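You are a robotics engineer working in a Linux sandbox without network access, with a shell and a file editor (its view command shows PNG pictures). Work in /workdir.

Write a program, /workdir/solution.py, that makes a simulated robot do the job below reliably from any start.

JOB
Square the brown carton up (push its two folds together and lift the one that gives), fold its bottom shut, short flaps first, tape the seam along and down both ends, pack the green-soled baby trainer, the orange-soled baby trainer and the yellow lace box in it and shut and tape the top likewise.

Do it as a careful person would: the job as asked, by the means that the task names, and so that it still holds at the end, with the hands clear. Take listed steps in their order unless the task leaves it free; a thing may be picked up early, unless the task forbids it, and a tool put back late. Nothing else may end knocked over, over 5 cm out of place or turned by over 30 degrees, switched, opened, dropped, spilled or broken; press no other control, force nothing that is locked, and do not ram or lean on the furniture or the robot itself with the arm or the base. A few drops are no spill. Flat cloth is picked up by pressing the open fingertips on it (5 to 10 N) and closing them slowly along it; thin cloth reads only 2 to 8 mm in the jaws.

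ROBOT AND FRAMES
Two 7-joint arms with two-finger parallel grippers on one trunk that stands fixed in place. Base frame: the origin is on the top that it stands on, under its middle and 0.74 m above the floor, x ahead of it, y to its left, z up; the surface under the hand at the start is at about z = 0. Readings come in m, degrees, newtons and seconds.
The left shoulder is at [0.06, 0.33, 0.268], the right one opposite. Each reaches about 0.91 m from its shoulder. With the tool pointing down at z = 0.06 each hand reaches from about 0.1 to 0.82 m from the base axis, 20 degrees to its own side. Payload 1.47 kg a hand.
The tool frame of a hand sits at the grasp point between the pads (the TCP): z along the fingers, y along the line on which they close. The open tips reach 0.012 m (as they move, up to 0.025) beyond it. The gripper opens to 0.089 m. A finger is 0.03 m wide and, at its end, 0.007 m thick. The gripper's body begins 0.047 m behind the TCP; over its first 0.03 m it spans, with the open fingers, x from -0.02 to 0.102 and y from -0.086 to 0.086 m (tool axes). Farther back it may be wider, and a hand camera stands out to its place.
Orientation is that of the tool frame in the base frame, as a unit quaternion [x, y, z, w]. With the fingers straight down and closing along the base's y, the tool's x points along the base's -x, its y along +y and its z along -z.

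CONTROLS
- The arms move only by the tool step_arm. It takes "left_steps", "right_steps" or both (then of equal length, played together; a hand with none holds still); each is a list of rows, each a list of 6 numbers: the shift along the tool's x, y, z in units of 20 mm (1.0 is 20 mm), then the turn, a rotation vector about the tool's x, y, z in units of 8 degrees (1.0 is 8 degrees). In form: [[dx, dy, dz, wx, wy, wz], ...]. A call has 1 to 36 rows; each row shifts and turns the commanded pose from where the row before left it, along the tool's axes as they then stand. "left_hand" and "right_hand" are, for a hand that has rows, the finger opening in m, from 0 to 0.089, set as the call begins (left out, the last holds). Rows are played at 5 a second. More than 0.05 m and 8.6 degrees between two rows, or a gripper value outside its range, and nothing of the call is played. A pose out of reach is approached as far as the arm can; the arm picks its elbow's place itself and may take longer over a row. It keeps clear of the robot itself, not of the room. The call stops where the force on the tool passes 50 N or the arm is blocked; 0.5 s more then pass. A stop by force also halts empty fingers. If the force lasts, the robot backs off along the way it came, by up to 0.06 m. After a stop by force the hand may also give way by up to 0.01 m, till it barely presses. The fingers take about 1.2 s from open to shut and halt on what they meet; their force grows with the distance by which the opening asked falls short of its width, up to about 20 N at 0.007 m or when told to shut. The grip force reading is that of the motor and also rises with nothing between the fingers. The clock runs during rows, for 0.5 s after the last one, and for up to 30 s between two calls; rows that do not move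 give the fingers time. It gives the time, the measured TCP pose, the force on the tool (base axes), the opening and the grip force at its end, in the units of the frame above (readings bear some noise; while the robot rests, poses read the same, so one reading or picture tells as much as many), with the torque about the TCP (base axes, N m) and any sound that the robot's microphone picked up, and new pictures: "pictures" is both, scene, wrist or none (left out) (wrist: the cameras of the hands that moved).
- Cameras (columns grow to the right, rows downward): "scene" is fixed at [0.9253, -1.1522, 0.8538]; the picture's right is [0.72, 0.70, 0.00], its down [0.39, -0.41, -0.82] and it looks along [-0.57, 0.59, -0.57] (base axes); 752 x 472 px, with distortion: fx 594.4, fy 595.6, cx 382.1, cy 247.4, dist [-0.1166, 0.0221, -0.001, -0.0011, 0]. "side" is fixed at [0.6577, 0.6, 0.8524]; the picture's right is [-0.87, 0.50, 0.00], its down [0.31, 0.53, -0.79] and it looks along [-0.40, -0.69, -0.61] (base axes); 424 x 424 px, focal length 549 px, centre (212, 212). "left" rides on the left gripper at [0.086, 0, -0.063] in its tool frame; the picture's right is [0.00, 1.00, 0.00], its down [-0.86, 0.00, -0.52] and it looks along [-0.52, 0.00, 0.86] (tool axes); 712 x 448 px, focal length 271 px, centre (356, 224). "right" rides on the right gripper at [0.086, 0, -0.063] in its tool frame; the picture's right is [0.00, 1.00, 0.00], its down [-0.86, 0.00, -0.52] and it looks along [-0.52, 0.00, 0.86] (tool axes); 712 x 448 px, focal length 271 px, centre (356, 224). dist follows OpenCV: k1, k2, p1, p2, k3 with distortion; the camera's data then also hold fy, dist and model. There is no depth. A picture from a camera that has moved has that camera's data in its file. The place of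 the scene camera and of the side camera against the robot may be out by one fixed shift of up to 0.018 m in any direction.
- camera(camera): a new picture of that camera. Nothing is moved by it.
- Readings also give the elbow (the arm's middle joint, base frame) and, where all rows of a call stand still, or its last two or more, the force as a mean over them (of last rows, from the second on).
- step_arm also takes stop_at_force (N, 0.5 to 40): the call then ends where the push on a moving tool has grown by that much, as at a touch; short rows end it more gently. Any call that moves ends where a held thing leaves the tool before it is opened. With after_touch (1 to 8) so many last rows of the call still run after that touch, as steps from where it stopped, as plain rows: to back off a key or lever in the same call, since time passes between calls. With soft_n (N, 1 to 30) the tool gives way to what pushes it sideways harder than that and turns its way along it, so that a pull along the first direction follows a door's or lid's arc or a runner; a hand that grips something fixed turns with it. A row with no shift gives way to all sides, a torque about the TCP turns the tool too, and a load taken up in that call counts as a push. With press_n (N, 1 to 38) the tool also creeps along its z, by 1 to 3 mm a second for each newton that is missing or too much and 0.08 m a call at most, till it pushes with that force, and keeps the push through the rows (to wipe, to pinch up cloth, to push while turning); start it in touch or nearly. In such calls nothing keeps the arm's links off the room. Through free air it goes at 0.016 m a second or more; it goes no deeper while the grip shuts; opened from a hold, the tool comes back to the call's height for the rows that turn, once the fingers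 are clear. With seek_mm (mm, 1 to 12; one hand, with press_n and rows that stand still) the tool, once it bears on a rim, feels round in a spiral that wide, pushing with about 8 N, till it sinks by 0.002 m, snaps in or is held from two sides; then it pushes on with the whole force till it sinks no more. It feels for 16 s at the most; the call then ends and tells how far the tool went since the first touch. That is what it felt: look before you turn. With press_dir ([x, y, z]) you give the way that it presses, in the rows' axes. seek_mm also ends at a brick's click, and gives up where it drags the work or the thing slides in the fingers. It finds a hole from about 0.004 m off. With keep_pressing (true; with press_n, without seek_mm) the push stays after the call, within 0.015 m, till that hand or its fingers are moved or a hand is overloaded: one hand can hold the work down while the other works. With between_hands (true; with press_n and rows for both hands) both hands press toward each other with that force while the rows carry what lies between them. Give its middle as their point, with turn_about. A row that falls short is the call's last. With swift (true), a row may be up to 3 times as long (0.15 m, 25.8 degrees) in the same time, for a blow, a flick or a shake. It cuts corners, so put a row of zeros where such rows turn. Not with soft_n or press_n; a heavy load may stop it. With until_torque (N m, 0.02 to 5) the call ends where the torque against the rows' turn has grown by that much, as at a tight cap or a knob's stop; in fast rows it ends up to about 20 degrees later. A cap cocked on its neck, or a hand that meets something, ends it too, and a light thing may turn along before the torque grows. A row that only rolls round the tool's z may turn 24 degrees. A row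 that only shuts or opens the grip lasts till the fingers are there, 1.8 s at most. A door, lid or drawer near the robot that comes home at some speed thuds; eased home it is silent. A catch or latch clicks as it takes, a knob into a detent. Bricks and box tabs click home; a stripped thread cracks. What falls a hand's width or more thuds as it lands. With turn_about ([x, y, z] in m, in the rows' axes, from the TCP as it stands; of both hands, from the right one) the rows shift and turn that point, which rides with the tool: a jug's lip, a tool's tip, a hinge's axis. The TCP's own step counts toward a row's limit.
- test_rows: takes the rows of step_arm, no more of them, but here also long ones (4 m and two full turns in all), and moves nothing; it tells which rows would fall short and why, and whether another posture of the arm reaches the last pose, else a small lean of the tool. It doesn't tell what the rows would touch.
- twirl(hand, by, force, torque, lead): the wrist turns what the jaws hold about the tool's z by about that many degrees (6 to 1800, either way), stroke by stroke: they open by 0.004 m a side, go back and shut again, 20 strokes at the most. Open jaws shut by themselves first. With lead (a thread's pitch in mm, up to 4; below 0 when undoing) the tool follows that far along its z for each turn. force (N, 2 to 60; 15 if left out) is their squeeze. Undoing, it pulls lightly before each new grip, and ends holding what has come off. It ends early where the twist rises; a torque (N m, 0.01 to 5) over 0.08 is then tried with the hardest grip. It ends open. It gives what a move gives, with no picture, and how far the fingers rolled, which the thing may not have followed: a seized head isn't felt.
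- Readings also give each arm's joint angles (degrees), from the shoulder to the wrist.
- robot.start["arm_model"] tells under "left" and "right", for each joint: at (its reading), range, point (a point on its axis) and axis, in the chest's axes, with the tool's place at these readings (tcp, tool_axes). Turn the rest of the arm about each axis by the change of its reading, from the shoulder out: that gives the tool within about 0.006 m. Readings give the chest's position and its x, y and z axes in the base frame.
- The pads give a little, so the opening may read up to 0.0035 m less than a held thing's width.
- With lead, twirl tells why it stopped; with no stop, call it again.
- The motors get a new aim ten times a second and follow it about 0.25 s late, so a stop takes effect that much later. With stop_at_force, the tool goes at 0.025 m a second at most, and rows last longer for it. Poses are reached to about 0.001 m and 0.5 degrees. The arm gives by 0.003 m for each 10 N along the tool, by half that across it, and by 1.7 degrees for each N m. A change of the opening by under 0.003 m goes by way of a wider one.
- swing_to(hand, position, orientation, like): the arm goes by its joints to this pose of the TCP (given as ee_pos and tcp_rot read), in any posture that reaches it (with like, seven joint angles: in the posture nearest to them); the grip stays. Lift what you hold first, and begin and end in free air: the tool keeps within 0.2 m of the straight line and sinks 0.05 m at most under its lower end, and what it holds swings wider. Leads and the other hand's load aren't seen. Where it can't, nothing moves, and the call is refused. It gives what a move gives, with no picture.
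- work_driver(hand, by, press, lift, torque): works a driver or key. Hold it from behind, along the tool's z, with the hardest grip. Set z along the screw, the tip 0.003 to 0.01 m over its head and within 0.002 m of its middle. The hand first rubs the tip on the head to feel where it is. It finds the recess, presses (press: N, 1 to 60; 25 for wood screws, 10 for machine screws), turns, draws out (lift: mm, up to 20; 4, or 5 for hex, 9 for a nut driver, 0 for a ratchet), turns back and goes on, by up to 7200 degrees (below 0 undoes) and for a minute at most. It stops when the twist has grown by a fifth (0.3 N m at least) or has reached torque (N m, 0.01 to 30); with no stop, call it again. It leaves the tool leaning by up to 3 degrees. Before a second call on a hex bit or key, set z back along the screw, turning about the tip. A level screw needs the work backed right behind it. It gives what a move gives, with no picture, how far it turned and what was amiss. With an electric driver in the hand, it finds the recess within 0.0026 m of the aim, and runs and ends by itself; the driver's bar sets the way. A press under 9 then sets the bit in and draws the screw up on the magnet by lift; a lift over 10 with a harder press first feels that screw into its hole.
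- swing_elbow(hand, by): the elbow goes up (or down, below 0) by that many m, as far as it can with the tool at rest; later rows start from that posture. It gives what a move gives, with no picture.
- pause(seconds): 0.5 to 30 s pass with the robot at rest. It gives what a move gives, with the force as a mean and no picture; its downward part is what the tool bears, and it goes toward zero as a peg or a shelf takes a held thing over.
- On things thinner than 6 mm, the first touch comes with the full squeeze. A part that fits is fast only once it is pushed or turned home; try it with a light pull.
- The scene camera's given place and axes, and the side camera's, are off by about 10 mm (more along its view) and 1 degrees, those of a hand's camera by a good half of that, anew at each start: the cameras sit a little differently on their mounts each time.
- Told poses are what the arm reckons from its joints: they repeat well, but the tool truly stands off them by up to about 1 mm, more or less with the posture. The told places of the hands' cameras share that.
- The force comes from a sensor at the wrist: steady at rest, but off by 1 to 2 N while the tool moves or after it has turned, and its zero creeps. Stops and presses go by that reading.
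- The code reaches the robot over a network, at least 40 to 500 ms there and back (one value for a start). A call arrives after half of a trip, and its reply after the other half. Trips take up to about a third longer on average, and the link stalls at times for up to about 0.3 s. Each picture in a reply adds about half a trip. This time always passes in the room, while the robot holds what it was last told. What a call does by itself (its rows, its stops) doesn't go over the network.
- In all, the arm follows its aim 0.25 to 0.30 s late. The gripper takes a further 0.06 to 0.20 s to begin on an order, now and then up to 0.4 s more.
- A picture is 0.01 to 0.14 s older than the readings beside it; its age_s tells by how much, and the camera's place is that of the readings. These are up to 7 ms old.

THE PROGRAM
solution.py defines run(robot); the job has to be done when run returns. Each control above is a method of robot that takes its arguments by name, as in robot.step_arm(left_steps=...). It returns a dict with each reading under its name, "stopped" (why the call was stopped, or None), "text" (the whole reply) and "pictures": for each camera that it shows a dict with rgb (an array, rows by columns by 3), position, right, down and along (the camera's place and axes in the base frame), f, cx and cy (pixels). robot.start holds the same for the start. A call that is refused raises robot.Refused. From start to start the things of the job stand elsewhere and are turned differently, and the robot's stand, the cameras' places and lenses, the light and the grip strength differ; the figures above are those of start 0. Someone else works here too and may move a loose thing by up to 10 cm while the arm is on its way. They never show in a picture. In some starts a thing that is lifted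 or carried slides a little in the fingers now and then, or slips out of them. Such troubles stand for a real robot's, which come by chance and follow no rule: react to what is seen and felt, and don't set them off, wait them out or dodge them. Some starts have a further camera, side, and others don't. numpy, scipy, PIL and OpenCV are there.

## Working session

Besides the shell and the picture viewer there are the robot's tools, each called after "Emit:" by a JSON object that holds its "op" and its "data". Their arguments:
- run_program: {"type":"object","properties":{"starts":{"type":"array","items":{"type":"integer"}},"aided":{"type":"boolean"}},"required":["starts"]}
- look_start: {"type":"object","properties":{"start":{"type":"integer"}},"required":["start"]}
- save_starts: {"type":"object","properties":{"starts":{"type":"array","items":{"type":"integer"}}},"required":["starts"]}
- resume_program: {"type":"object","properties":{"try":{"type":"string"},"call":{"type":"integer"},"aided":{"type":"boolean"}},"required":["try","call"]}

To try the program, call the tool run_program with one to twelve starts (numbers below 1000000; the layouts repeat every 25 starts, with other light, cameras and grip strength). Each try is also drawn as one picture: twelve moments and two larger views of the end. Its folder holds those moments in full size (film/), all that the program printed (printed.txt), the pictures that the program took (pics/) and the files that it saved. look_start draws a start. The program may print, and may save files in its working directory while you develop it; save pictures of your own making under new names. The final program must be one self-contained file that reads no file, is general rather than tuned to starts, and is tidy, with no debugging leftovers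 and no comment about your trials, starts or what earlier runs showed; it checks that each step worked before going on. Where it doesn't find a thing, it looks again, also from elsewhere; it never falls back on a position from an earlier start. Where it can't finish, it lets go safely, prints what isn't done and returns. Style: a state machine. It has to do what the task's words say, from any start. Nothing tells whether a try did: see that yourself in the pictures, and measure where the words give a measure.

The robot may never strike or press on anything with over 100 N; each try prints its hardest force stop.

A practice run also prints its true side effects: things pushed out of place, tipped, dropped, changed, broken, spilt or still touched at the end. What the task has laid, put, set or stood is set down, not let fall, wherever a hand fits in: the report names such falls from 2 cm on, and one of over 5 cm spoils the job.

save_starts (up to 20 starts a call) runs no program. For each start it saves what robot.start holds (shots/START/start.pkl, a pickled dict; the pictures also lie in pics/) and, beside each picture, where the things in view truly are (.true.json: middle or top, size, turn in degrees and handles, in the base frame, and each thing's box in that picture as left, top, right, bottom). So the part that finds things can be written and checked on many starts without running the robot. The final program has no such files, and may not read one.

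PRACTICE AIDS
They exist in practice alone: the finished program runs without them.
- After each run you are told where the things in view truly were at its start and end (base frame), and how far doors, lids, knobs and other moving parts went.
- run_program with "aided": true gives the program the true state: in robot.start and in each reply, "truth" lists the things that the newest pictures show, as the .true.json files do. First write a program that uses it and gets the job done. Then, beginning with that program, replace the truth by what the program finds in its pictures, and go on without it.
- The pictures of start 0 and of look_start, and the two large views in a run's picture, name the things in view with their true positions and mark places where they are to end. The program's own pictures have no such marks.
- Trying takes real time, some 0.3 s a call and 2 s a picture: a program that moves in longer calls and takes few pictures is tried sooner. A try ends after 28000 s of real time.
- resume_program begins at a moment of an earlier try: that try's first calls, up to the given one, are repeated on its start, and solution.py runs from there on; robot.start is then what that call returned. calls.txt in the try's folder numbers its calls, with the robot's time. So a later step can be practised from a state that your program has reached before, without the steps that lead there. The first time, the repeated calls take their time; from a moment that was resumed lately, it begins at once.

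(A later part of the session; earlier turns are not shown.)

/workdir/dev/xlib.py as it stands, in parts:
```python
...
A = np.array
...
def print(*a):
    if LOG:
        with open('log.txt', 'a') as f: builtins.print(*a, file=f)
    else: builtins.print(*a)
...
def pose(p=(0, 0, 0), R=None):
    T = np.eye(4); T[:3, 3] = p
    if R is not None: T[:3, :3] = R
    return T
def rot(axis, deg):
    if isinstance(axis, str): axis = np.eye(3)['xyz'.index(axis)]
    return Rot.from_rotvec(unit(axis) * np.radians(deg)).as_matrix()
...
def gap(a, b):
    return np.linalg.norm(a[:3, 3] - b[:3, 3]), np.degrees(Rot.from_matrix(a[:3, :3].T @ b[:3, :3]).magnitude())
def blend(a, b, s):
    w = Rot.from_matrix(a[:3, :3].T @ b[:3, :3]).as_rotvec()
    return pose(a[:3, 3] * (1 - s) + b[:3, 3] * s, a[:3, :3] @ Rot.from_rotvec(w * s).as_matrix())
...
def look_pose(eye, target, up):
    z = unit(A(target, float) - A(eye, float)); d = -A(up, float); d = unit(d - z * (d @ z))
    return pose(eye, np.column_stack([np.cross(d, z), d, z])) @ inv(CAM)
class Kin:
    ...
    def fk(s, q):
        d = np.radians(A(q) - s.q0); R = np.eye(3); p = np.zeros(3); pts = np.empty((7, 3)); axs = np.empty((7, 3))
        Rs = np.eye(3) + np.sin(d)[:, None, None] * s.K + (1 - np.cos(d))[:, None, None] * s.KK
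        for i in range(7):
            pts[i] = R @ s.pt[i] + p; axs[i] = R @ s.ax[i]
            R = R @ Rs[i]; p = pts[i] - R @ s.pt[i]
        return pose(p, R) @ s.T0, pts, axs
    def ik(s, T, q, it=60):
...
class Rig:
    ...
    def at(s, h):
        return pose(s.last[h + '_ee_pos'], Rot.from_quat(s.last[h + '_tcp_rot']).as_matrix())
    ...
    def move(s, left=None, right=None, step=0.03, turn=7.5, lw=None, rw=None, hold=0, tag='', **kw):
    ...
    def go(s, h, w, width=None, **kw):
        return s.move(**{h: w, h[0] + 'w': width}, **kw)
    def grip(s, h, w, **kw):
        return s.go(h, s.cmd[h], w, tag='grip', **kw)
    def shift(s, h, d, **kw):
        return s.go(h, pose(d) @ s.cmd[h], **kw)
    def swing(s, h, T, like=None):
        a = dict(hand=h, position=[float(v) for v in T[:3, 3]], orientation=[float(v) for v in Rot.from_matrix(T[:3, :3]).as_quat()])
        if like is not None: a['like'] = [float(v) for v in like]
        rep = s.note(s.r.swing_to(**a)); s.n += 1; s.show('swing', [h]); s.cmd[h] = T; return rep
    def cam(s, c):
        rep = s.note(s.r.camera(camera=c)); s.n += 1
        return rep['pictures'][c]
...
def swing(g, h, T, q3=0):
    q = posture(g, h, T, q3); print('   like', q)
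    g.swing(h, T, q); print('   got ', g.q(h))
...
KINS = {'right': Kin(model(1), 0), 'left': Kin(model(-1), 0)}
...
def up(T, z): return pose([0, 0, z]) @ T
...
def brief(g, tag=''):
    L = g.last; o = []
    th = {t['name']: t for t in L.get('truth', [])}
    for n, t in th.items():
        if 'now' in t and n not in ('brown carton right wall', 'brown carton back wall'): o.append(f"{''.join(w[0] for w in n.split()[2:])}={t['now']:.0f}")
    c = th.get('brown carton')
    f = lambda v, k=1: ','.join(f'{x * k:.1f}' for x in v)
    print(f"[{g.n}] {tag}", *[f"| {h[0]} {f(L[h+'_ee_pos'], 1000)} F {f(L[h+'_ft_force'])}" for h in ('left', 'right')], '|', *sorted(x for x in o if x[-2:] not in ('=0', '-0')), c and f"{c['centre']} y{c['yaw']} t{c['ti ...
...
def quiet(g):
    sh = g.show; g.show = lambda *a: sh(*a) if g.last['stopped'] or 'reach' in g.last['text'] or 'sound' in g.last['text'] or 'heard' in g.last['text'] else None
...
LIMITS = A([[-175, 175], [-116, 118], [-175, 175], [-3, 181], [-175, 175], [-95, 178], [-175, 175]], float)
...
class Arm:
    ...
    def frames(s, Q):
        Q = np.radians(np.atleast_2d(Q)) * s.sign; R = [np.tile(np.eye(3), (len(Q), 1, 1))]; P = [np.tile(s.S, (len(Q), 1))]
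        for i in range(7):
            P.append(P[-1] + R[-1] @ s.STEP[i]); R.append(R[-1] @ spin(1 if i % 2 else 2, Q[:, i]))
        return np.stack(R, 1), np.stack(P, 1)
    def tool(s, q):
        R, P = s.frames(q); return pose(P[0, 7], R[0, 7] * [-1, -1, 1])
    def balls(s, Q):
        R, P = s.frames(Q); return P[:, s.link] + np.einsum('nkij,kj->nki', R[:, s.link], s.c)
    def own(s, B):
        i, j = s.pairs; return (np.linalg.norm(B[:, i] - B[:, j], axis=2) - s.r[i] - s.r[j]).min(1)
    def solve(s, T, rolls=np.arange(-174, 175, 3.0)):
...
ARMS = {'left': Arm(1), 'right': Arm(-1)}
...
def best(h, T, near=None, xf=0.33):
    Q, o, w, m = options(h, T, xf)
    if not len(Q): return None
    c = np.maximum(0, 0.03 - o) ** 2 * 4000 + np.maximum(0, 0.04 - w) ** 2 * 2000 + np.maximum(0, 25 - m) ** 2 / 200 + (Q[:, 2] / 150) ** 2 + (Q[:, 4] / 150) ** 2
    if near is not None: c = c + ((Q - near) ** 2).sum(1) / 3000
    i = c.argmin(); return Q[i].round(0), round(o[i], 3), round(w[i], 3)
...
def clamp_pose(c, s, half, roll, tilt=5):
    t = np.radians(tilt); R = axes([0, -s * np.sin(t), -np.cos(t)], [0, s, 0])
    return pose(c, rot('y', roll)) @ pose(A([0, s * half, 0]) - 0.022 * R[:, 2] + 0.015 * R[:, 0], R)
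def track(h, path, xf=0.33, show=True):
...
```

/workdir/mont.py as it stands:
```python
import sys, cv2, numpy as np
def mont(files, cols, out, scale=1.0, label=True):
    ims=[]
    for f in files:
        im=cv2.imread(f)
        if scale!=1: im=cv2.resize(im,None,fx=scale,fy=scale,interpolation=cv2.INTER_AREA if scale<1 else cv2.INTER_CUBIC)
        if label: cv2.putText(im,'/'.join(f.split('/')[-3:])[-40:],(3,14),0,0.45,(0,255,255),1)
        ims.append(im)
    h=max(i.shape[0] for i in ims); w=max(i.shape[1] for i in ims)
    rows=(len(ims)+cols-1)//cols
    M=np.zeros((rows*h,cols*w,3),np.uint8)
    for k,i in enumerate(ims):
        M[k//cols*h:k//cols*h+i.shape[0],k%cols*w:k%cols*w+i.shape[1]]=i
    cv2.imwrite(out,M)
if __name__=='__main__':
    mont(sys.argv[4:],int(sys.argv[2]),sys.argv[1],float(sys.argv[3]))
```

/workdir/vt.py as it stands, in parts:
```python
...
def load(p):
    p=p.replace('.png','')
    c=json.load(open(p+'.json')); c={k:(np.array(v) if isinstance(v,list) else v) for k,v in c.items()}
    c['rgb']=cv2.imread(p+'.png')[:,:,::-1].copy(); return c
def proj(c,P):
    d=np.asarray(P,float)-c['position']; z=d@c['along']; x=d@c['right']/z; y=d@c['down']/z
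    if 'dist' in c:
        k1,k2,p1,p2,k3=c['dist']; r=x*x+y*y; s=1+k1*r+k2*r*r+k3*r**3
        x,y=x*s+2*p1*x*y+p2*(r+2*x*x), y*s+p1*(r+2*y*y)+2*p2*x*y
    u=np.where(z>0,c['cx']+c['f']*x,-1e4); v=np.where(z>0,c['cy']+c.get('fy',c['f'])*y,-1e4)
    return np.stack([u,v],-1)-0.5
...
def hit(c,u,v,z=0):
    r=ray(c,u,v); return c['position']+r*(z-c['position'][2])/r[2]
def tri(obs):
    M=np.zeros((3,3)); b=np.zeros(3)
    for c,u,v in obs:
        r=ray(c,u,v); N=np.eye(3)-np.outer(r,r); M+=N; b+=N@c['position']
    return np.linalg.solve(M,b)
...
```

```bash
cd /workdir && ./last 0.9 4 side
```

```text
runs/020_start9
   swing left [ 56. -28. -16. 153.  21.  48. 120.] 0.107 0.1 off 1.0
[7]  t=252.5 | l p=[0.2768 0.0326 0.1495] F=[0.0, 0.8, 0.0] M=[-0.04, 0.01, -0.01] w=0.0 g=16.2 | r p=[ 0.2768 -0.2405  0.1498] F=[0.2, -0.9, 0.2] M=[-0.03, -0.02, -0.01] w=0.0 g=14.4 STOP:stopped in row 10 (left hand): the force 
[7] touch | l 276.8,32.6,149.5 F 0.0,0.8,0.0 | r 276.8,-240.5,149.8 F 0.2,-0.9,0.2 | bbf=-1 ftf=1 lw=93 rbf=1 [0.249, -0.109, 0.002] y-91.0 t0 STOP
0.11440089712634811
[8] squeeze | l 276.7,32.4,149.5 F -0.3,9.6,2.8 | r 276.6,-240.0,150.3 F -0.3,-9.5,-0.1 | bbf=-1 ftf=1 lw=93 rbf=1 [0.249, -0.109, 0.002] y-91.0 t0 
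[9] [ 3.    13.     0.369  0.01  -0.104] | l 284.1,32.4,162.8 F -0.1,8.8,-0.6 | r 284.5,-239.7,164.2 F -0.1,-9.1,-0.7 | bbf=-1 ftf=1 lw=92 rbf=1 [0.252, -0.108, 0.016] y-91.0 t2 
[10] [40.   50.    0.25  0.01 -0.02] | l 275.3,116.5,184.4 F 0.2,10.4,-0.7 | r 274.8,-156.0,183.8 F 0.0,-10.0,-1.0 | bbf=-1 ftf=1 lw=91 rbf=1 [0.173, -0.022, 0.074] y-91.0 t31 
[11] [42.   50.    0.25  0.   -0.02] | l 280.6,116.7,173.6 F -0.3,10.2,1.0 | r 279.7,-155.7,173.2 F -0.3,-10.7,-0.6 | bbf=-1 ftf=2 lw=91 rbf=1 [0.179, -0.021, 0.063] y-91.0 t31 
[12] [65.   10.    0.25  0.   -0.02] | l 333.8,116.9,157.0 F 0.0,10.3,-0.7 | r 333.6,-155.3,158.3 F -1.5,-9.9,0.2 | bbf=-1 ftf=2 lw=90 rbf=1 [0.309, -0.019, 0.009] y-91.0 t2 
[13] [65.    10.     0.25   0.025 -0.02 ] | l 334.2,116.4,182.2 F 0.1,8.3,-1.0 | r 334.3,-155.9,182.6 F -0.5,-8.8,-0.5 | bbf=-1 ftf=1 lw=89 rbf=1 [0.311, -0.018, 0.033] y-91.0 t2 
[14] [85.   30.    0.14  0.02 -0.02] | l 275.5,116.3,141.9 F 2.5,10.8,6.3 | r 275.2,-156.1,141.6 F 1.4,-11.7,5.4 | bbf=-1 ftf=1 lw=88 rbf=1 [0.244, -0.016, 0.002] y-91.0 t0 
[15] [87.    30.     0.14   0.002 -0.02 ] | l 277.5,116.3,118.9 F -0.2,10.3,5.9 | r 277.0,-156.1,119.0 F -1.2,-10.9,5.9 | bbf=-1 ftf=1 lw=88 rbf=1 [0.244, -0.016, 0.002] y-91.0 t0 
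[16] [90.   30.    0.14  0.   -0.02] | l 282.5,116.2,109.8 F -1.3,11.5,6.3 | r 281.7,-156.0,109.6 F -2.5,-12.2,5.4 | bbf=-1 ftf=2 lw=88 rbf=1 [0.244, -0.016, 0.003] y-91.0 t1 
[ 54.7  -7.2 -31.4 148.2  32.8  60.8  98.2] [ 98.4 -64.2 -84.7 150.  -32.7  65.4 146.8]
[18] free | l 282.3,142.4,107.9 F 0.1,0.2,-0.1 | r 281.7,-182.1,107.8 F -0.3,-0.1,-0.6 | bbf=-1 ftf=1 lw=88 rbf=1 [0.245, -0.016, 0.002] y-91.0 t0 
```

View /workdir/tmp/m.png

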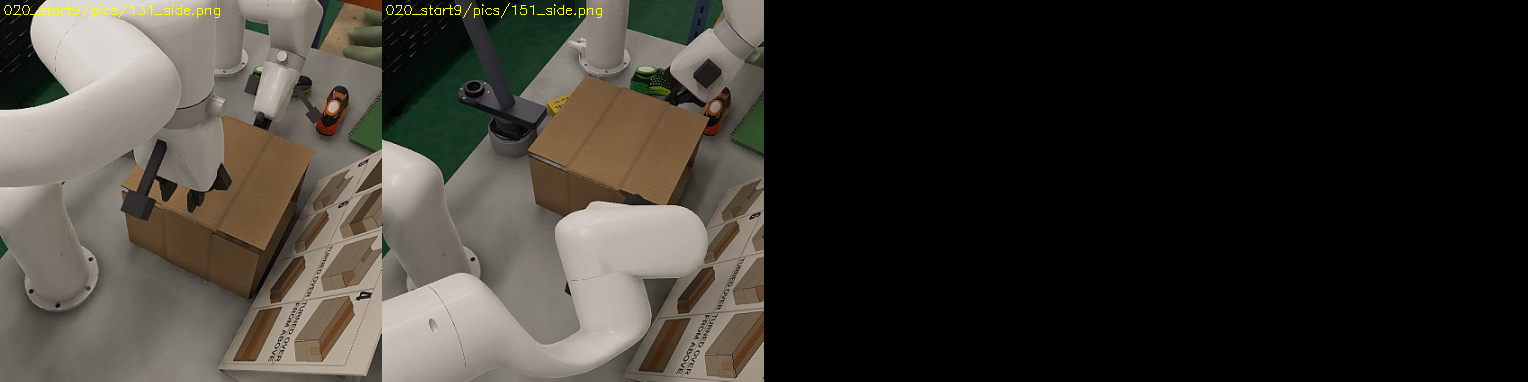

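```bash
cd /workdir && cat > /tmp/t.py <<'EOF'
import sys; sys.path.insert(0,'/workdir')
from vt import *
for tw in (0,180,90,-90):
  for tilt in (0,-10):
    for x0,r0 in ((0.17,-40),(0.22,-40)):
      builtins.print(tw,tilt,x0,end=' ')
      track('right',[clamp_pose([np.interp(t,[0,90],[x0,0.25]),0,0.14+0.05*np.sin(np.radians(2*t))],-1,0.114,r0+t,tilt)@pose(R=rot('z',tw)) for t in range(0,91,6)])
fs=sorted(glob.glob('runs/0*/pics/*_left.png')+glob.glob('runs/0*/pics/*_right.png')); out=[]
for f in fs:
    c=load(f); uv=proj(c,A([[0,0,0.02],[0,0,0.15]]))
    if (uv>20).all() and (uv<[690,430]).all(): out.append((round(np.linalg.norm(c['position']),2),f,c['position'].round(2)))
for o in sorted(out,key=lambda o:o[0])[::3][:12]: print(o)
EOF
python3 /tmp/t.py
```

```text
0 0 0.17 r [ 61 -67  51 176   7  59 174] [ 36 -40  10 152  12  73 129] [ 35   8  -9 126  21  93 108] [ 0.01  -0.002  1.   ] jump 12.0
0 0 0.22 r [ 56 -62  38 179  -8  48 174] [ 39 -35   5 150   8  71 129] [  7   8  21 126  18  92 111] [ 0.001 -0.002  1.   ] jump 19.0
0 -10 0.17 r [ 42 -67  64 167  17  65 165] [ 18 -36  30 145  15  80 126] [  4  13  29 121  11  95 117] [ 0.025 -0.003 10.   ] jump 14.0
0 -10 0.22 r [ 43 -53  49 169  -5  54 174] [ 12 -33  32 143  14  79 123] [-17  19  52 121   6  94 123] [ 0.031 -0.003  1.   ] jump 11.0
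180 0 0.17 r [157 -69 -46 168 -64 111  57] [130 -86 -53 147 -48 104  15] [131 -88 -83 124 -35 104  -6] [ 0.055 -0.002 12.685] jump 9.0
180 0 0.22 r [155 -88 -52 170 -78 126  48] [133 -91 -54 144 -52 109  15] [131 -83 -85 125 -32 101  -9] [ 0.042 -0.002 11.063] jump 6.0
180 -10 0.17 r [141 -42 -36 162 -51  92  48] [129 -67 -55 142 -40 100   9] [139 -76 -88 119 -29 106 -12] [ 0.088 -0.003 19.08 ] jump 7.0
180 -10 0.22 r [135 -48 -42 163 -61  94  42] [132 -71 -58 139 -44 104   9] [139 -76 -88 119 -29 106 -12] [ 0.081 -0.003 17.81 ] jump 6.0
90 0 0.17 r [157 -69 -46 168 -64 111 -33] [130 -86 -53 147 -48 104 -75] [131 -88 -83 124 -35 104 -96] [ 0.055 -0.002 12.685] jump 9.0
90 0 0.22 r [155 -88 -52 170 -78 126 -42] [133 -91 -54 144 -52 109 -75] [131 -83 -85 125 -32 101 -99] [ 0.042 -0.002 11.063] jump 6.0
90 -10 0.17 r [141 -42 -36 162 -51  92 -42] [129 -67 -55 142 -40 100 -81] [ 139  -76  -88  119  -29  106 -102] [ 0.088 -0.003 19.08 ] jump 7.0
90 -10 0.22 r [135 -48 -42 163 -61  94 -48] [132 -71 -58 139 -44 104 -81] [ 139  -76  -88  119  -29  106 -102] [ 0.081 -0.003 17.81 ] jump 6.0
-90 0 0.17 r [157 -69 -46 168 -64 111 147] [130 -86 -53 147 -48 104 105] [131 -88 -83 124 -35 104  84] [ 0.055 -0.003 12.685] jump 9.0
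-90 0 0.22 r [155 -88 -52 170 -78 126 138] [133 -91 -54 144 -52 109 105] [131 -88 -83 124 -35 104  84] [ 0.042 -0.003 11.063] jump 6.0
-90 -10 0.17 r [141 -42 -36 162 -51  92 138] [132 -71 -56 141 -42 103 102] [140 -80 -86 118 -32 108  81] [ 0.088 -0.004 19.08 ] jump 7.0
-90 -10 0.22 r [142 -54 -47 163 -64 100 135] [135 -75 -58 138 -46 107 102] [140 -80 -86 118 -32 108  81] [ 0.083 -0.004 18.452] jump 6.0
(np.float64(0.48), 'runs/016_start9/pics/029_right.png', array([ 0.35, -0.12,  0.3 ]))
(np.float64(0.53), 'runs/015_start9/pics/035_right.png', array([ 0.33, -0.26,  0.32]))
(np.float64(0.56), 'runs/015_start9/pics/038_right.png', array([ 0.33, -0.31,  0.32]))
(np.float64(0.62), 'runs/015_start9/pics/046_right.png', array([ 0.33, -0.37,  0.36]))
```

```bash
cd /workdir && cat > dev/e12.py <<'EOF'
def run(robot):
    g = Rig(robot); quiet(g); rng = np.random.default_rng(0); data = []
    for eye in ([0.2, -0.13, 0.16], [0.2, 0.05, 0.2], [0.25, -0.05, 0.4]):
        T = look_pose(eye, [0, 0, 0.1 if eye[2] < .3 else .3], [0, -1, 0]); print(best('right', T))
        try: swing(g, 'right', up(T, 0.05)); g.go('right', T); g.cam('right')
        except Exception as e: print(e)
    for h, s in (('right', -1), ('left', 1)):
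        for near in ([0, -30, 0, 130, 0, 70, 0], [100, -70, -60, 140, -45, 100, 0], [-60, 70, 120, 140, -45, 100, 0], [0, -60, 60, 140, 50, 100, 100]):
            T0 = ARMS[h].tool(near); T0[2, 3] = max(T0[2, 3], 0.4)
            try: swing(g, h, T0, A(near))
            except Exception as e: print(e); continue
            for k in range(20):
                q = g.q(h); c = g.cmd[h]
                T = c if k in (0, 1, 10) else pose(T0[:3, 3] + rng.uniform(-1, 1, 3) * (0.014 if k < 14 else 0.06), T0[:3, :3] @ Rot.from_rotvec(rng.uniform(-1, 1, 3) * (0.04 if k < 14 else 0.3)).as_matrix())
                g.go(h, T, step=0.049, turn=8.4, hold=10 if k == 1 else 0); data.append((h, q, c, T, g.q(h)))
    pickle.dump(data, open('data.pkl', 'wb'))
EOF
./mk e12
```

```text
(no output)
```

Emit:
{"op": "run_program", "data": {"starts": [9], "aided": true}}

```text
start 9: the program ran to its end; ended at 244 s after 177 calls; force stops 0; side effects: none; picture: runs/021_start9/film.png
truly, at the start (base frame, m): brown carton middle [0.239, -0.058, 0.002], turned -88.0 degrees; green-soled baby trainer middle [0.224, 0.294, 0.029], turned -66.0 degrees; brown carton inside top [0.199, -0.059, 0.079], turned -88.0 degrees; orange-soled baby trainer middle [0.247, 0.154, 0.029], turned 67.0 degrees; yellow lace box middle [0.06, 0.138, 0.013], turned -124.0 degrees; leaflet middle [0.474, -0.144, 0.133], turned -93.0 degrees; notebook middle [0.501, 0.295, 0.007], turned -10.0 degrees; brown carton back top flap middle [0.327, -0.206, 0.011], turned to 0.0 degrees (shut 90.0, open 0.0); brown carton front top flap middle [0.322, -0.056, 0.002], turned to 0.0 degrees (shut 90.0, open 0.0); brown carton left top flap middle [0.318, -0.021, 0.008], turned to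 0.0 degrees (shut 90.0, open 0.0); brown carton right top flap middle [0.324, -0.241, 0.004], turned to -0.0 degrees (shut 90.0, open 0.0); brown carton back wall middle [0.243, -0.208, 0.011], turned to 178.0 degrees (shut 90.0, open 0.0); brown carton left wall middle [0.238, -0.023, 0.008], turned to 2.0 degrees (shut 90.0, open 0.0); brown carton right wall middle [0.244, -0.243, 0.004], turned to 2.0 degrees (shut 90.0, open 0.0); brown carton back bottom flap middle [0.159, -0.21, 0.011], turned to 0.0 degrees (shut 90.0, open 0.0); brown carton front bottom flap middle [0.155, -0.061, 0.002], turned to 0.0 degrees (shut 90.0, open 0.0)
truly, at the end (base frame, m): brown carton middle [0.239, -0.058, 0.002], turned -88.0 degrees; green-soled baby trainer middle [0.224, 0.294, 0.029], turned -66.0 degrees; brown carton inside top [0.199, -0.059, 0.079], turned -88.0 degrees; orange-soled baby trainer middle [0.247, 0.154, 0.029], turned 67.0 degrees; yellow lace box middle [0.06, 0.138, 0.013], turned -124.0 degrees; brown carton left bottom flap middle [0.158, -0.025, 0.008], turned to 0.0 degrees (shut 90.0, open 0.0); brown carton front bottom flap middle [0.155, -0.061, 0.002], turned to 0.0 degrees (shut 90.0, open 0.0); brown carton back bottom flap middle [0.159, -0.21, 0.011], turned to 0.0 degrees (shut 90.0, open 0.0); brown carton right bottom flap middle [0.164, -0.245, 0.004], turned to -0.0 degrees (shut 90.0, open 0.0); brown carton left wall middle [0.238, -0.023, 0.008], turned to 2.0 degrees (shut 90.0, open 0.0); brown carton back wall middle [0.243, -0.208, 0.011], turned to 178.0 degrees (shut 90.0, open 0.0)
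truly, parts that move: brown carton back top flap turns from 90 (shut) to 0 (open) degrees: 0 at the start, 0 to 0 on the way, 0 at the end; brown carton front top flap turns from 90 (shut) to 0 (open) degrees: 0 at the start, 0 to 0 on the way, 0 at the end; brown carton left top flap turns from 90 (shut) to 0 (open) degrees: 0 at the start, 0 to 0 on the way, 0 at the end; brown carton right top flap turns from 90 (shut) to 0 (open) degrees: -0 at the start, -0 to -0 on the way, -0 at the end; brown carton back wall turns from 90 (shut) to 0 (open) degrees: 178 at the start, 178 to 178 on the way, 178 at the end; brown carton left wall turns from 90 (shut) to 0 (open) degrees: 2 at the start, 2 to 2 on the way, 2 at the end; brown carton right wall turns from 90 (shut) to 0 (open) degrees: 2 at the start, 2 to 2 on the way, 2 at the end; brown carton back bottom flap turns from 90 (shut) to 0 (open) degrees: 0 at the start, 0 to 0 on the way, 0 at the end
```

```bash
cd /workdir && ./last 0.9 3; cat > /tmp/t.py <<'EOF'
import sys; sys.path.insert(0,'/workdir')
from vt import *
D=pickle.load(open(sorted(glob.glob('runs/*/data.pkl'))[-1],'rb'))
for n,(h,q,c,T,q2) in enumerate(D[:80]):
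    k=KINS[h]; qq=q
    for s in np.linspace(0,1,6)[1:]: qq,_=k.ik(blend(c,T,s),qq)
    C,p,a=k.fk(q2); J=np.vstack([np.cross(a,C[:3,3]-p).T,a.T]); N=np.linalg.svd(J)[2][-1]; N*=np.sign(N[2])
    if n%20==0: builtins.print('\n',q,N.round(2))
    builtins.print(f'{np.linalg.norm(q2-q):.0f}:{(q2-qq)@N:.1f}',end=' ')
EOF
python3 /tmp/t.py
```

```text
runs/021_start9
(array([ 40.,  19.,   1., 129.,  40.,  98., 111.]), np.float64(0.129), np.float64(0.021))
   swing right [ 26.  12.  14. 129.  39. 102. 117.] 0.124 0.043 off 3.0
(array([ 60.,  47.,  12.,  79.,  20., 120., 135.]), np.float64(0.099), np.float64(0.106))
   swing right [ 64.  42.   6.  77.  24. 127. 135.] 0.089 0.12 off 0.0
(array([ 43.,  18.,   8.,  88.,  36., 133., 138.]), np.float64(0.078), np.float64(0.14))
   swing right [ 42.  18.   8.  81.  41. 139. 144.] 0.066 0.165 off 1.0
   swing right [  0. -28.   0. 118.   0.  80.   0.] 0.153 0.098 off 0.0
   swing right [106. -54. -44. 108. -28. 120.  -3.] 0.099 0.173 off 5.0
   swing right [-54.  54. 136. 108. -28. 120.  -3.] 0.099 0.195 off 1.0
   swing right [ 49. -27.  19. 111.  19. 107. 135.] 0.12 0.014 off 2.0
   swing left [  0. -28.   0. 118.   0.  80.   0.] 0.153 0.098 off 0.0
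[115] swing t=161.4 | l p=[0.3199 0.2538 0.4051] F=[-0.7, 0.8, 0.2] M=[-0.17, -0.26, 0.14] w=0.0887 g=0.1 STOP:stopped (left hand): the arm was blocked (forearm on something outside); the commanded pose is now the measured one the
   swing left [106. -54. -44. 108. -28. 120.  -3.] 0.099 0.173 off 19.0
[130]  t=179.9 | l p=[0.3261 0.2522 0.3962] F=[-1.1, 1.6, 0.5] M=[-0.29, -0.31, 0.16] w=0.0887 g=0.1 STOP:stopped in row 2 (left hand): the arm was blocked (forearm on something outside); the commanded pose is now the measured one
   swing left [-54.  54. 136. 108. -28. 120.  -3.] 0.099 0.195 off 1.0
   swing left [ 49. -27.  19. 111.  19. 107. 135.] 0.12 0.014 off 2.0

 [  0.1 -28.5  -0.1 118.2   0.   80.1  -0.1] [-0.74  0.    0.53 -0.    0.3  -0.   -0.28]
0:0.0 0:-0.0 6:-0.1 7:0.0 4:0.0 6:-0.1 9:0.1 5:-0.1 6:-0.0 4:0.0 0:-0.0 6:0.0 7:-0.0 5:0.1 35:-0.0 12:0.0 29:-0.1 22:-0.0 65:-0.1 54:-0.2 
 [101.  -51.3 -44.1 109.  -26.1 118.   -6.7] [-0.62  0.45  0.06  0.06  0.27 -0.27 -0.51]
0:0.2 0:0.0 4:0.4 8:-0.7 7:0.7 4:0.4 7:-0.8 2:0.3 4:0.4 7:-0.9 0:0.0 5:0.6 10:-0.7 6:0.8 37:0.8 35:-0.0 30:-0.5 35:-0.7 22:0.0 47:-0.2 
 [-54.7  54.6 135.7 108.5 -28.1 120.   -3.2] [-0.6  -0.46  0.01  0.07  0.27 -0.3  -0.52]
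0:-0.0 0:0.0 3:-0.0 6:0.1 7:-0.0 6:0.1 4:-0.0 6:0.1 4:-0.0 5:0.0 0:-0.0 4:-0.1 2:0.0 4:0.1 25:-0.1 48:-0.7 10:1.2 55:-0.5 32:-0.3 16:0.9 
 [ 46.8 -27.1  20.9 111.1  19.3 107.4 134.2] [-0.77 -0.13  0.51 -0.03  0.2   0.12 -0.29]
0:0.2 0:-0.0 4:0.3 3:0.1 4:0.3 9:0.2 4:0.2 4:0.1 6:0.2 7:0.1 0:-0.0 10:0.3 5:0.2 5:0.2 22:-1.5 34:1.0 24:0.5 22:0.4 41:-1.2 27:-0.3 
```

View /workdir/tmp/m.png

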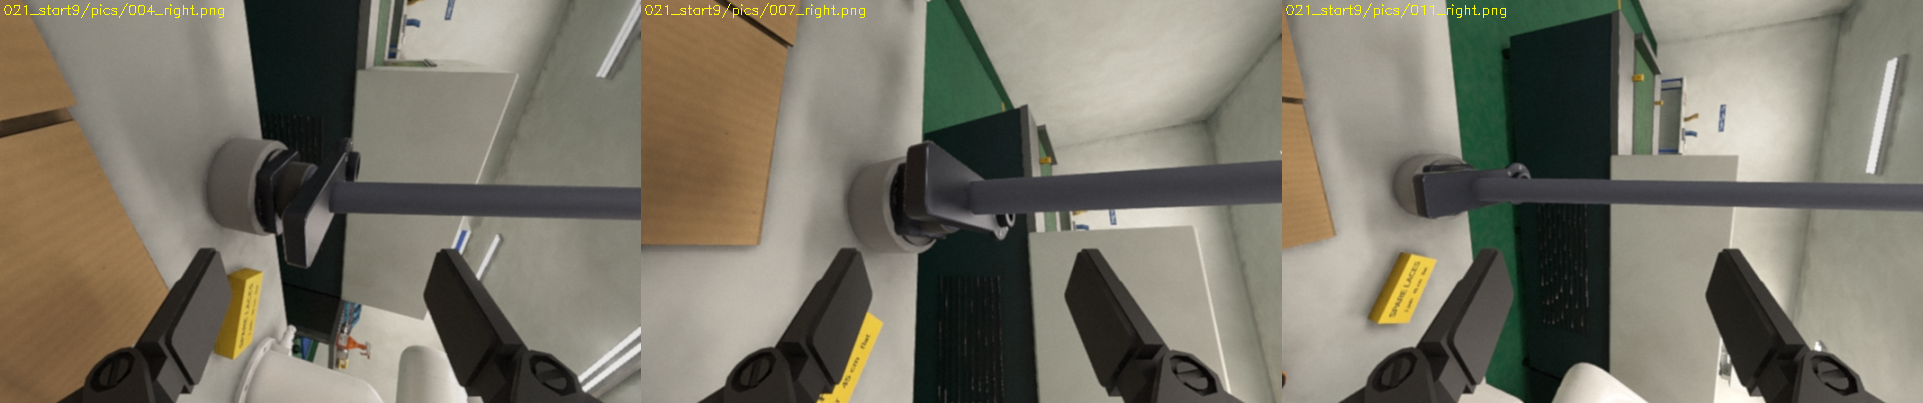

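```bash
cd /workdir && cat > /tmp/t.py <<'EOF'
import sys; sys.path.insert(0,'/workdir')
from vt import *
a=load('runs/021_start9/pics/004_right'); b=load('runs/021_start9/pics/007_right')
print(tri([(a,305/.9,266/.9),(b,279/.9,205/.9)]),tri([(a,299/.9,212/.9),(b,284/.9,143/.9)]),tri([(a,284/.9,212/.9),(b,268/.9,146/.9)]))
print(hit(a,208/.9,182/.9,0),hit(b,208/.9,205/.9,0))
D=pickle.load(open('runs/021_start9/data.pkl','rb'))
for i in (100,114,115,120): 
    B=ARMS['left'].balls(D[i][1])[0]; k=(B[:,1]+ARMS['left'].r).argmax(); print(B[k],ARMS['left'].r[k])
print(max((ARMS['left'].balls(d[1])[0][:,1]+ARMS['left'].r).max() for d in D[120:140]))
EOF
python3 /tmp/t.py; python3 mont.py tmp/m.png 4 0.6 shots/{1,2,4,6,7,8,11,12,17,18,22,24}/pics/000_scene.png
```

```text
[0.072  0.0178 0.107 ] [ 0.065  -0.0296  0.1028] [ 0.0676 -0.0287  0.0913]
[ 0.0348 -0.0231  0.    ] [0.0422 0.0024 0.    ]
[0.1318 0.5625 0.4513] 0.043
[0.128  0.561  0.4547] 0.043
[0.1196 0.5588 0.4601] 0.043
[0.2152 0.4857 0.4687] 0.046
0.5782808254939391
```

View /workdir/tmp/m.png

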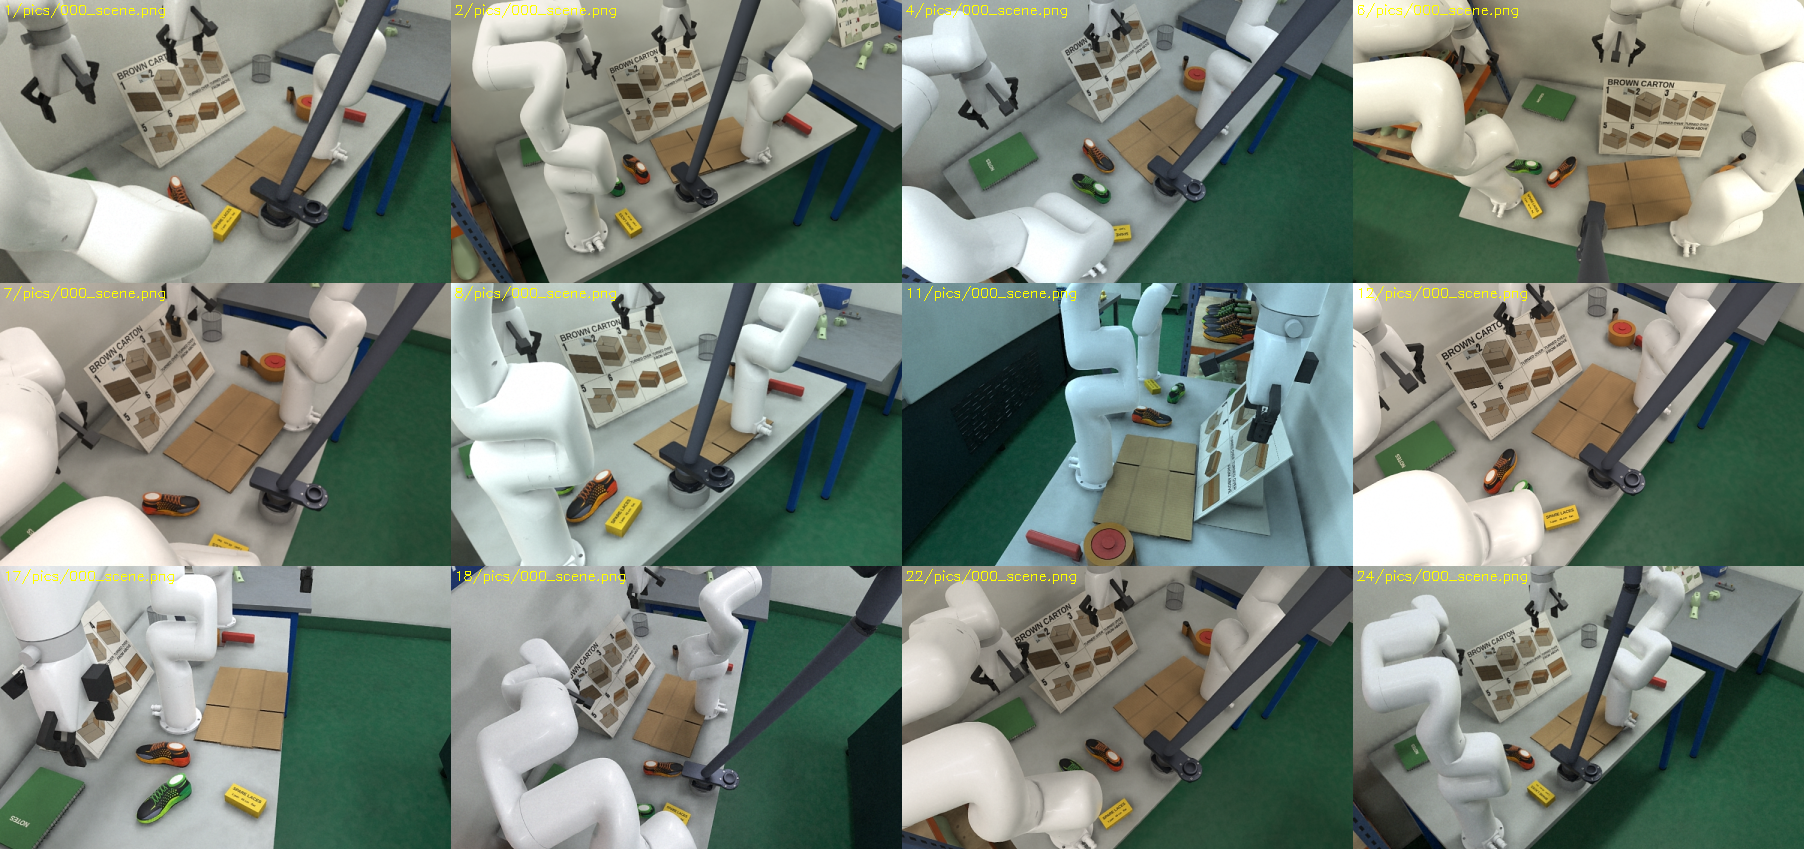

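```bash
cd /workdir
cat >> dev/xlib.py <<'EOF'
def room(B, r, xf=0.33):
    x, y, z = B[..., 0], B[..., 1], B[..., 2]
    leaf = np.maximum(np.maximum((xf + 0.506 * z - x) * 0.892, z - 0.265), np.abs(y + 0.17) - 0.26)
    leaf = np.where(z - 0.265 > -0.506 * (x - xf - 0.134), np.maximum(leaf, np.hypot(x - xf - 0.134, z - 0.265)), leaf)
    d = np.minimum(np.minimum(np.minimum(z, 0.52 - y), 0.62 - x), np.minimum(leaf, np.hypot(x, y) - 0.02))
    return (d - r).min(-1)
def follow(a, Q, path):
    Q = np.atleast_2d(A(Q, float)); out = []; err = np.zeros(len(Q))
    for T in path:
        for it in range(3):
            R, P = a.frames(Q)
            ax = np.stack([R[:, i + 1, :, 1 if i % 2 else 2] * a.sign[i] for i in range(7)], 1)
            J = np.concatenate([np.cross(ax, P[:, 7:] - P[:, 1:]), 0.3 * ax], 2)
            E = (T[:3, :3] * [-1, -1, 1]) @ R[:, 7].transpose(0, 2, 1)
            e = np.c_[T[:3, 3] - P[:, 7], 0.15 * (E[:, [2, 0, 1], [1, 2, 0]] - E[:, [1, 2, 0], [2, 0, 1]])]
            Q = Q + np.degrees(J @ np.linalg.solve(J.transpose(0, 2, 1) @ J + 1e-5 * np.eye(6), e[..., None]))[..., 0] * (0.5 if it == 0 else 1)
        err = np.maximum(err, np.linalg.norm(e, axis=1)); out.append(Q)
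    return np.stack(out, 1), err
def dense(way, step=0.02, turn=5):
    out = [way[0]]
    for a, b in zip(way, way[1:]):
        n = max(1, int(np.ceil(max(gap(a, b)[0] / step, gap(a, b)[1] / turn)))); out += [blend(a, b, (k + 1) / n) for k in range(n)]
    return out
def plan(h, way, near=None, xf=0.33, Q=None, show=True):
    a = ARMS[h]; path = dense(way)
    if Q is None: Q = a.solve(path[0], np.arange(-170, 171, 6.0))
    if not len(Q): print('no ik'); return None
    Q, err = follow(a, Q, path); n, m = Q.shape[:2]; B = a.balls(Q.reshape(-1, 7)); k = a.link > 0
    o = a.own(B).reshape(n, m).min(1); w = room(B[:, k], a.r[k], xf).reshape(n, m).min(1)
    lim = np.minimum(Q - LIMITS[:, 0], LIMITS[:, 1] - Q).min((1, 2)); jump = np.abs(np.diff(Q, axis=1, prepend=Q[:, :1])).max((1, 2))
    c = np.maximum(0, 0.07 - o) ** 2 * 4000 + np.maximum(0, 0.03 - w) ** 2 * 3000 + np.maximum(0, 25 - lim) ** 2 / 100 + ((Q[:, :, 2] / 200) ** 2 + (Q[:, :, 4] / 200) ** 2).mean(1) + (jump / 25) ** 2 + (err > 0.01) * 100
    if near is not None: c = c + ((Q[:, 0] - near) ** 2).sum(1) / 30000
    i = c.argmin()
    if show: print('  ', h[0], *[Q[i, k].round().astype(int) for k in (0, -1)], f'own {o[i]:.3f} room {w[i]:.3f} lim {lim[i]:.0f} jump {jump[i]:.0f} cost {c[i]:.1f}')
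    return Q[i]
def start(g, h, way, **kw):
    Q = plan(h, way, g.q(h), **kw); g.swing(h, way[0], Q[0])
EOF
cat > /tmp/t.py <<'EOF'
import sys; sys.path.insert(0,'/workdir')
from vt import *
for tw in (0,180):
  for tilt in (8,20):
    for x0,r0 in ((0.215,0),(0.215,-15),(0.25,-15),(0.2,-35)):
      builtins.print(tw,tilt,x0,r0,end=' ')
      plan('left',[clamp_pose([np.interp(t,[r0,50],[x0,0.25]),0,np.interp(t,[r0,50],[0.135,0.17])],1,0.114,t,tilt)@pose(R=rot('z',tw)) for t in np.linspace(r0,50,12)])
EOF
time python3 /tmp/t.py
```

```text
0 8 0.215 0    l [ 154   95 -125  162   66  106   82] [102  52 -95 124  47 123  74] own 0.088 room 0.025 lim 19 jump 6 cost 0.9
0 8 0.215 -15    l [118 -30 -36 154 137 -49  22] [152 -68 -95 108 160 -85 -17] own 0.067 room 0.010 lim 10 jump 5 cost 4.2
0 8 0.25 -15    l [ 167   99 -120  168   71   90   88] [103  42 -93 125  44 117  80] own 0.073 room 0.027 lim 8 jump 4 cost 3.4
0 8 0.2 -35    l [121 -18 -12 164 127 -52  58] [152 -69 -95 108 159 -85 -16] own 0.066 room 0.009 lim 10 jump 7 cost 4.3
0 20 0.215 0    l [  -3  -22   24  154 -140  -46  -98] [  -4   30   24  115 -156  -78  -73] own 0.075 room 0.049 lim 17 jump 5 cost 1.3
0 20 0.215 -15    l [  17  -35   15  161 -147  -34  -86] [  10   28    6  116 -150  -81  -81] own 0.062 room 0.049 lim 14 jump 3 cost 2.1
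0 20 0.25 -15    l [   1  -30   21  159 -137  -36 -104] [  -4   30   24  115 -156  -78  -73] own 0.073 room 0.049 lim 17 jump 3 cost 1.3
0 20 0.2 -35    l [-158   63 -146  171 -141  -31  -74] [-170  -28 -173  116 -150  -81  -81] own 0.035 room 0.040 lim 2 jump 5 cost 11.5
180 8 0.215 0    l [ 154   95 -125  162   66  106  -98] [ 102   52  -95  124   47  123 -106] own 0.088 room 0.025 lim 19 jump 6 cost 0.9
180 8 0.215 -15    l [  13  -29   35  150 -162  -39  124] [   6   32   21  107 -162  -84  113] own 0.065 room 0.005 lim 11 jump 3 cost 4.7
180 8 0.25 -15    l [ 167   99 -120  168   71   90  -92] [ 103   42  -93  125   44  117 -100] own 0.073 room 0.027 lim 8 jump 4 cost 3.4
180 8 0.2 -35    l [-162   51 -126  158 -161  -34  142] [-169  -32 -165  108 -160  -85  111] own 0.064 room 0.008 lim 6 jump 5 cost 6.7
180 20 0.215 0    l [  -3  -22   24  154 -140  -46   82] [  -4   30   24  115 -156  -78  107] own 0.075 room 0.049 lim 17 jump 5 cost 1.3
180 20 0.215 -15    l [  17  -35   15  161 -147  -34   94] [  10   28    6  116 -150  -81   99] own 0.062 room 0.049 lim 14 jump 3 cost 2.1
180 20 0.25 -15    l [   1  -30   21  159 -137  -36   76] [  -4   30   24  115 -156  -78  107] own 0.073 room 0.049 lim 17 jump 3 cost 1.3
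180 20 0.2 -35    l [-158   63 -146  171 -141  -31  106] [-170  -28 -173  116 -150  -81   99] own 0.035 room 0.040 lim 2 jump 5 cost 11.5
real	0m1.798s
user	0m1.752s
sys	0m0.229s
```

```bash
cd /workdir && cat >> dev/xlib.py <<'EOF'
def tumble(g, pivot_x, yc, pin, steps, r0=-15, squeeze=0.0035, w=0.02):
    def P(s, half, th, roll, px, lift, y=yc, tilt=20):
        return clamp_pose(A([px, y, lift]) + rot('y', th) @ [-pin[0], 0, pin[1]], s, half, roll, tilt)
    both = lambda f: dict(left=f(1), right=f(-1))
    for h, s in (('left', 1), ('right', -1)):
        g.grip(h, w); start(g, h, [up(P(s, 0.135, 0, r0, pivot_x, 0), 0.06), P(s, 0.135, 0, r0, pivot_x, 0)] + [P(s, 0.114, *k) for k in steps] + [P(s, 0.135, *steps[-1])])
    g.move(**both(lambda s: P(s, 0.128, 0, r0, pivot_x, 0)))
    g.move(**both(lambda s: P(s, 0.105, 0, r0, pivot_x, 0)), step=0.002, stop_at_force=4); brief(g, 'touch')
    half = (g.at('left')[1, 3] - P(1, 0, 0, 10, 0, 0)[1, 3] - g.at('right')[1, 3] + P(-1, 0, 0, 10, 0, 0)[1, 3]) / 2; print(half); half -= squeeze
    g.move(**both(lambda s: P(s, half, 0, r0, pivot_x, 0)), hold=2); brief(g, 'squeeze')
    cur = A([0, r0, pivot_x, 0, yc])
    for nxt in steps:
        nxt = A(nxt); way = [cur + (nxt - cur) * k / 6 for k in range(1, 7)]; cur = nxt
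        g.move(**both(lambda s: [P(s, half, *w) for w in way]), step=0.01, turn=4); brief(g, nxt)
    print(g.q('left'), g.q('right'))
    for k in range(2): g.move(**both(lambda s: P(s, 0.135, *cur)), step=0.003)
    brief(g, 'free'); g.cam('side')
EOF
cat > dev/e11.py <<'EOF'
def run(robot):
    g = Rig(robot); quiet(g); g.cam('side')
    g.shift('left', [0.03, 0, 0.2])
    y = -0.02
    tumble(g, 0.248 + 0.121, -0.104, (0.115, 0.132), [(2, -13, 0.33, 0.008, y), (30, 15, 0.3, 0.008, y), (65, 50, 0.18, 0.008, y), (67, 50, 0.18, 0, y), (90, 30, 0.14, 0, y)])
EOF
./mk e11
```

```text
(no output)
```

Emit:
{"op": "resume_program", "data": {"try": "018_start9", "call": 94, "aided": true}}

```text
start 9: the program ran to its end; ended at 279 s after 17 calls; force stops 0; side effects: none; picture: runs/022_start9/film.png
truly, at the start (base frame, m): brown carton middle [0.239, -0.058, 0.002], turned -88.0 degrees; green-soled baby trainer middle [0.224, 0.294, 0.029], turned -66.0 degrees; brown carton inside top [0.199, -0.059, 0.079], turned -88.0 degrees; orange-soled baby trainer middle [0.247, 0.154, 0.029], turned 67.0 degrees; yellow lace box middle [0.06, 0.138, 0.013], turned -124.0 degrees; leaflet middle [0.474, -0.144, 0.133], turned -93.0 degrees; notebook middle [0.501, 0.295, 0.007], turned -10.0 degrees; brown carton back top flap middle [0.327, -0.206, 0.011], turned to 0.0 degrees (shut 90.0, open 0.0); brown carton front top flap middle [0.322, -0.056, 0.002], turned to 0.0 degrees (shut 90.0, open 0.0); brown carton left top flap middle [0.318, -0.021, 0.008], turned to 0.0 degrees (shut 90.0, open 0.0); brown carton right top flap middle [0.324, -0.241, 0.004], turned to -0.0 degrees (shut 90.0, open 0.0); brown carton back wall middle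 [0.243, -0.208, 0.011], turned to 178.0 degrees (shut 90.0, open 0.0); brown carton left wall middle [0.238, -0.023, 0.008], turned to 2.0 degrees (shut 90.0, open 0.0); brown carton right wall middle [0.244, -0.243, 0.004], turned to 2.0 degrees (shut 90.0, open 0.0); brown carton back bottom flap middle [0.159, -0.21, 0.011], turned to 0.0 degrees (shut 90.0, open 0.0); brown carton front bottom flap middle [0.155, -0.061, 0.002], turned to 0.0 degrees (shut 90.0, open 0.0)
truly, at the end (base frame, m): brown carton middle [0.144, -0.021, 0.122], turned -94.0 degrees; green-soled baby trainer middle [0.224, 0.294, 0.029], turned -66.0 degrees; brown carton inside top [0.221, -0.026, 0.161], turned -94.0 degrees; orange-soled baby trainer middle [0.359, 0.269, 0.029], turned 1.0 degrees; yellow lace box middle [0.06, 0.138, 0.013], turned -124.0 degrees; brown carton left wall middle [0.228, 0.091, 0.122], turned to 94.4 degrees (shut 90.0, open 0.0); brown carton right wall middle [0.214, -0.132, 0.122], turned to 94.4 degrees (shut 90.0, open 0.0); brown carton left bottom flap middle [0.228, 0.091, 0.201], turned to 0.0 degrees (shut 90.0, open 0.0); brown carton right bottom flap middle [0.214, -0.132, 0.201], turned to 0.8 degrees (shut 90.0, open 0.0); brown carton left top flap middle [0.228, 0.091, 0.042], turned to 0.0 degrees (shut 90.0, open 0.0); brown carton right top flap middle [0.214, -0.132, 0.042], turned to -0.0 degrees (shut 90.0, open 0.0); brown carton back wall middle [0.298, -0.02, 0.122], turned to 85.6 degrees (shut 90.0, open 0.0); brown carton back bottom flap middle [0.298, -0.02, 0.205], turned to -1.1 degrees (shut 90.0, open 0.0); brown carton back top flap middle [0.297, -0.02, 0.038], turned to 0.3 degrees (shut 90.0, open 0.0); leaflet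 middle [0.474, -0.144, 0.133], turned -93.0 degrees; brown carton front bottom flap middle [0.144, -0.021, 0.205], turned to 0.1 degrees (shut 90.0, open 0.0)
truly, parts that move: brown carton back top flap turns from 90 (shut) to 0 (open) degrees: 0 at the start, 0 to 0.3 on the way, 0.3 at the end; brown carton front top flap turns from 90 (shut) to 0 (open) degrees: 0 at the start, 0 to 5.7 on the way, 1.9 at the end; brown carton left top flap turns from 90 (shut) to 0 (open) degrees: 0 at the start, 0 to 0 on the way, 0 at the end; brown carton right top flap turns from 90 (shut) to 0 (open) degrees: -0 at the start, -0 to -0 on the way, -0 at the end; brown carton back wall turns from 90 (shut) to 0 (open) degrees: 178 at the start, 85.3 to 178 on the way, 85.6 at the end; brown carton left wall turns from 90 (shut) to 0 (open) degrees: 2 at the start, 2 to 94.7 on the way, 94.4 at the end; brown carton right wall turns from 90 (shut) to 0 (open) degrees: 2 at the start, 2 to 94.7 on the way, 94.4 at the end; brown carton back bottom flap turns from 90 (shut) to 0 (open) degrees: 0 at the start, -1.1 to 0 on the way, -1.1 at the end
```

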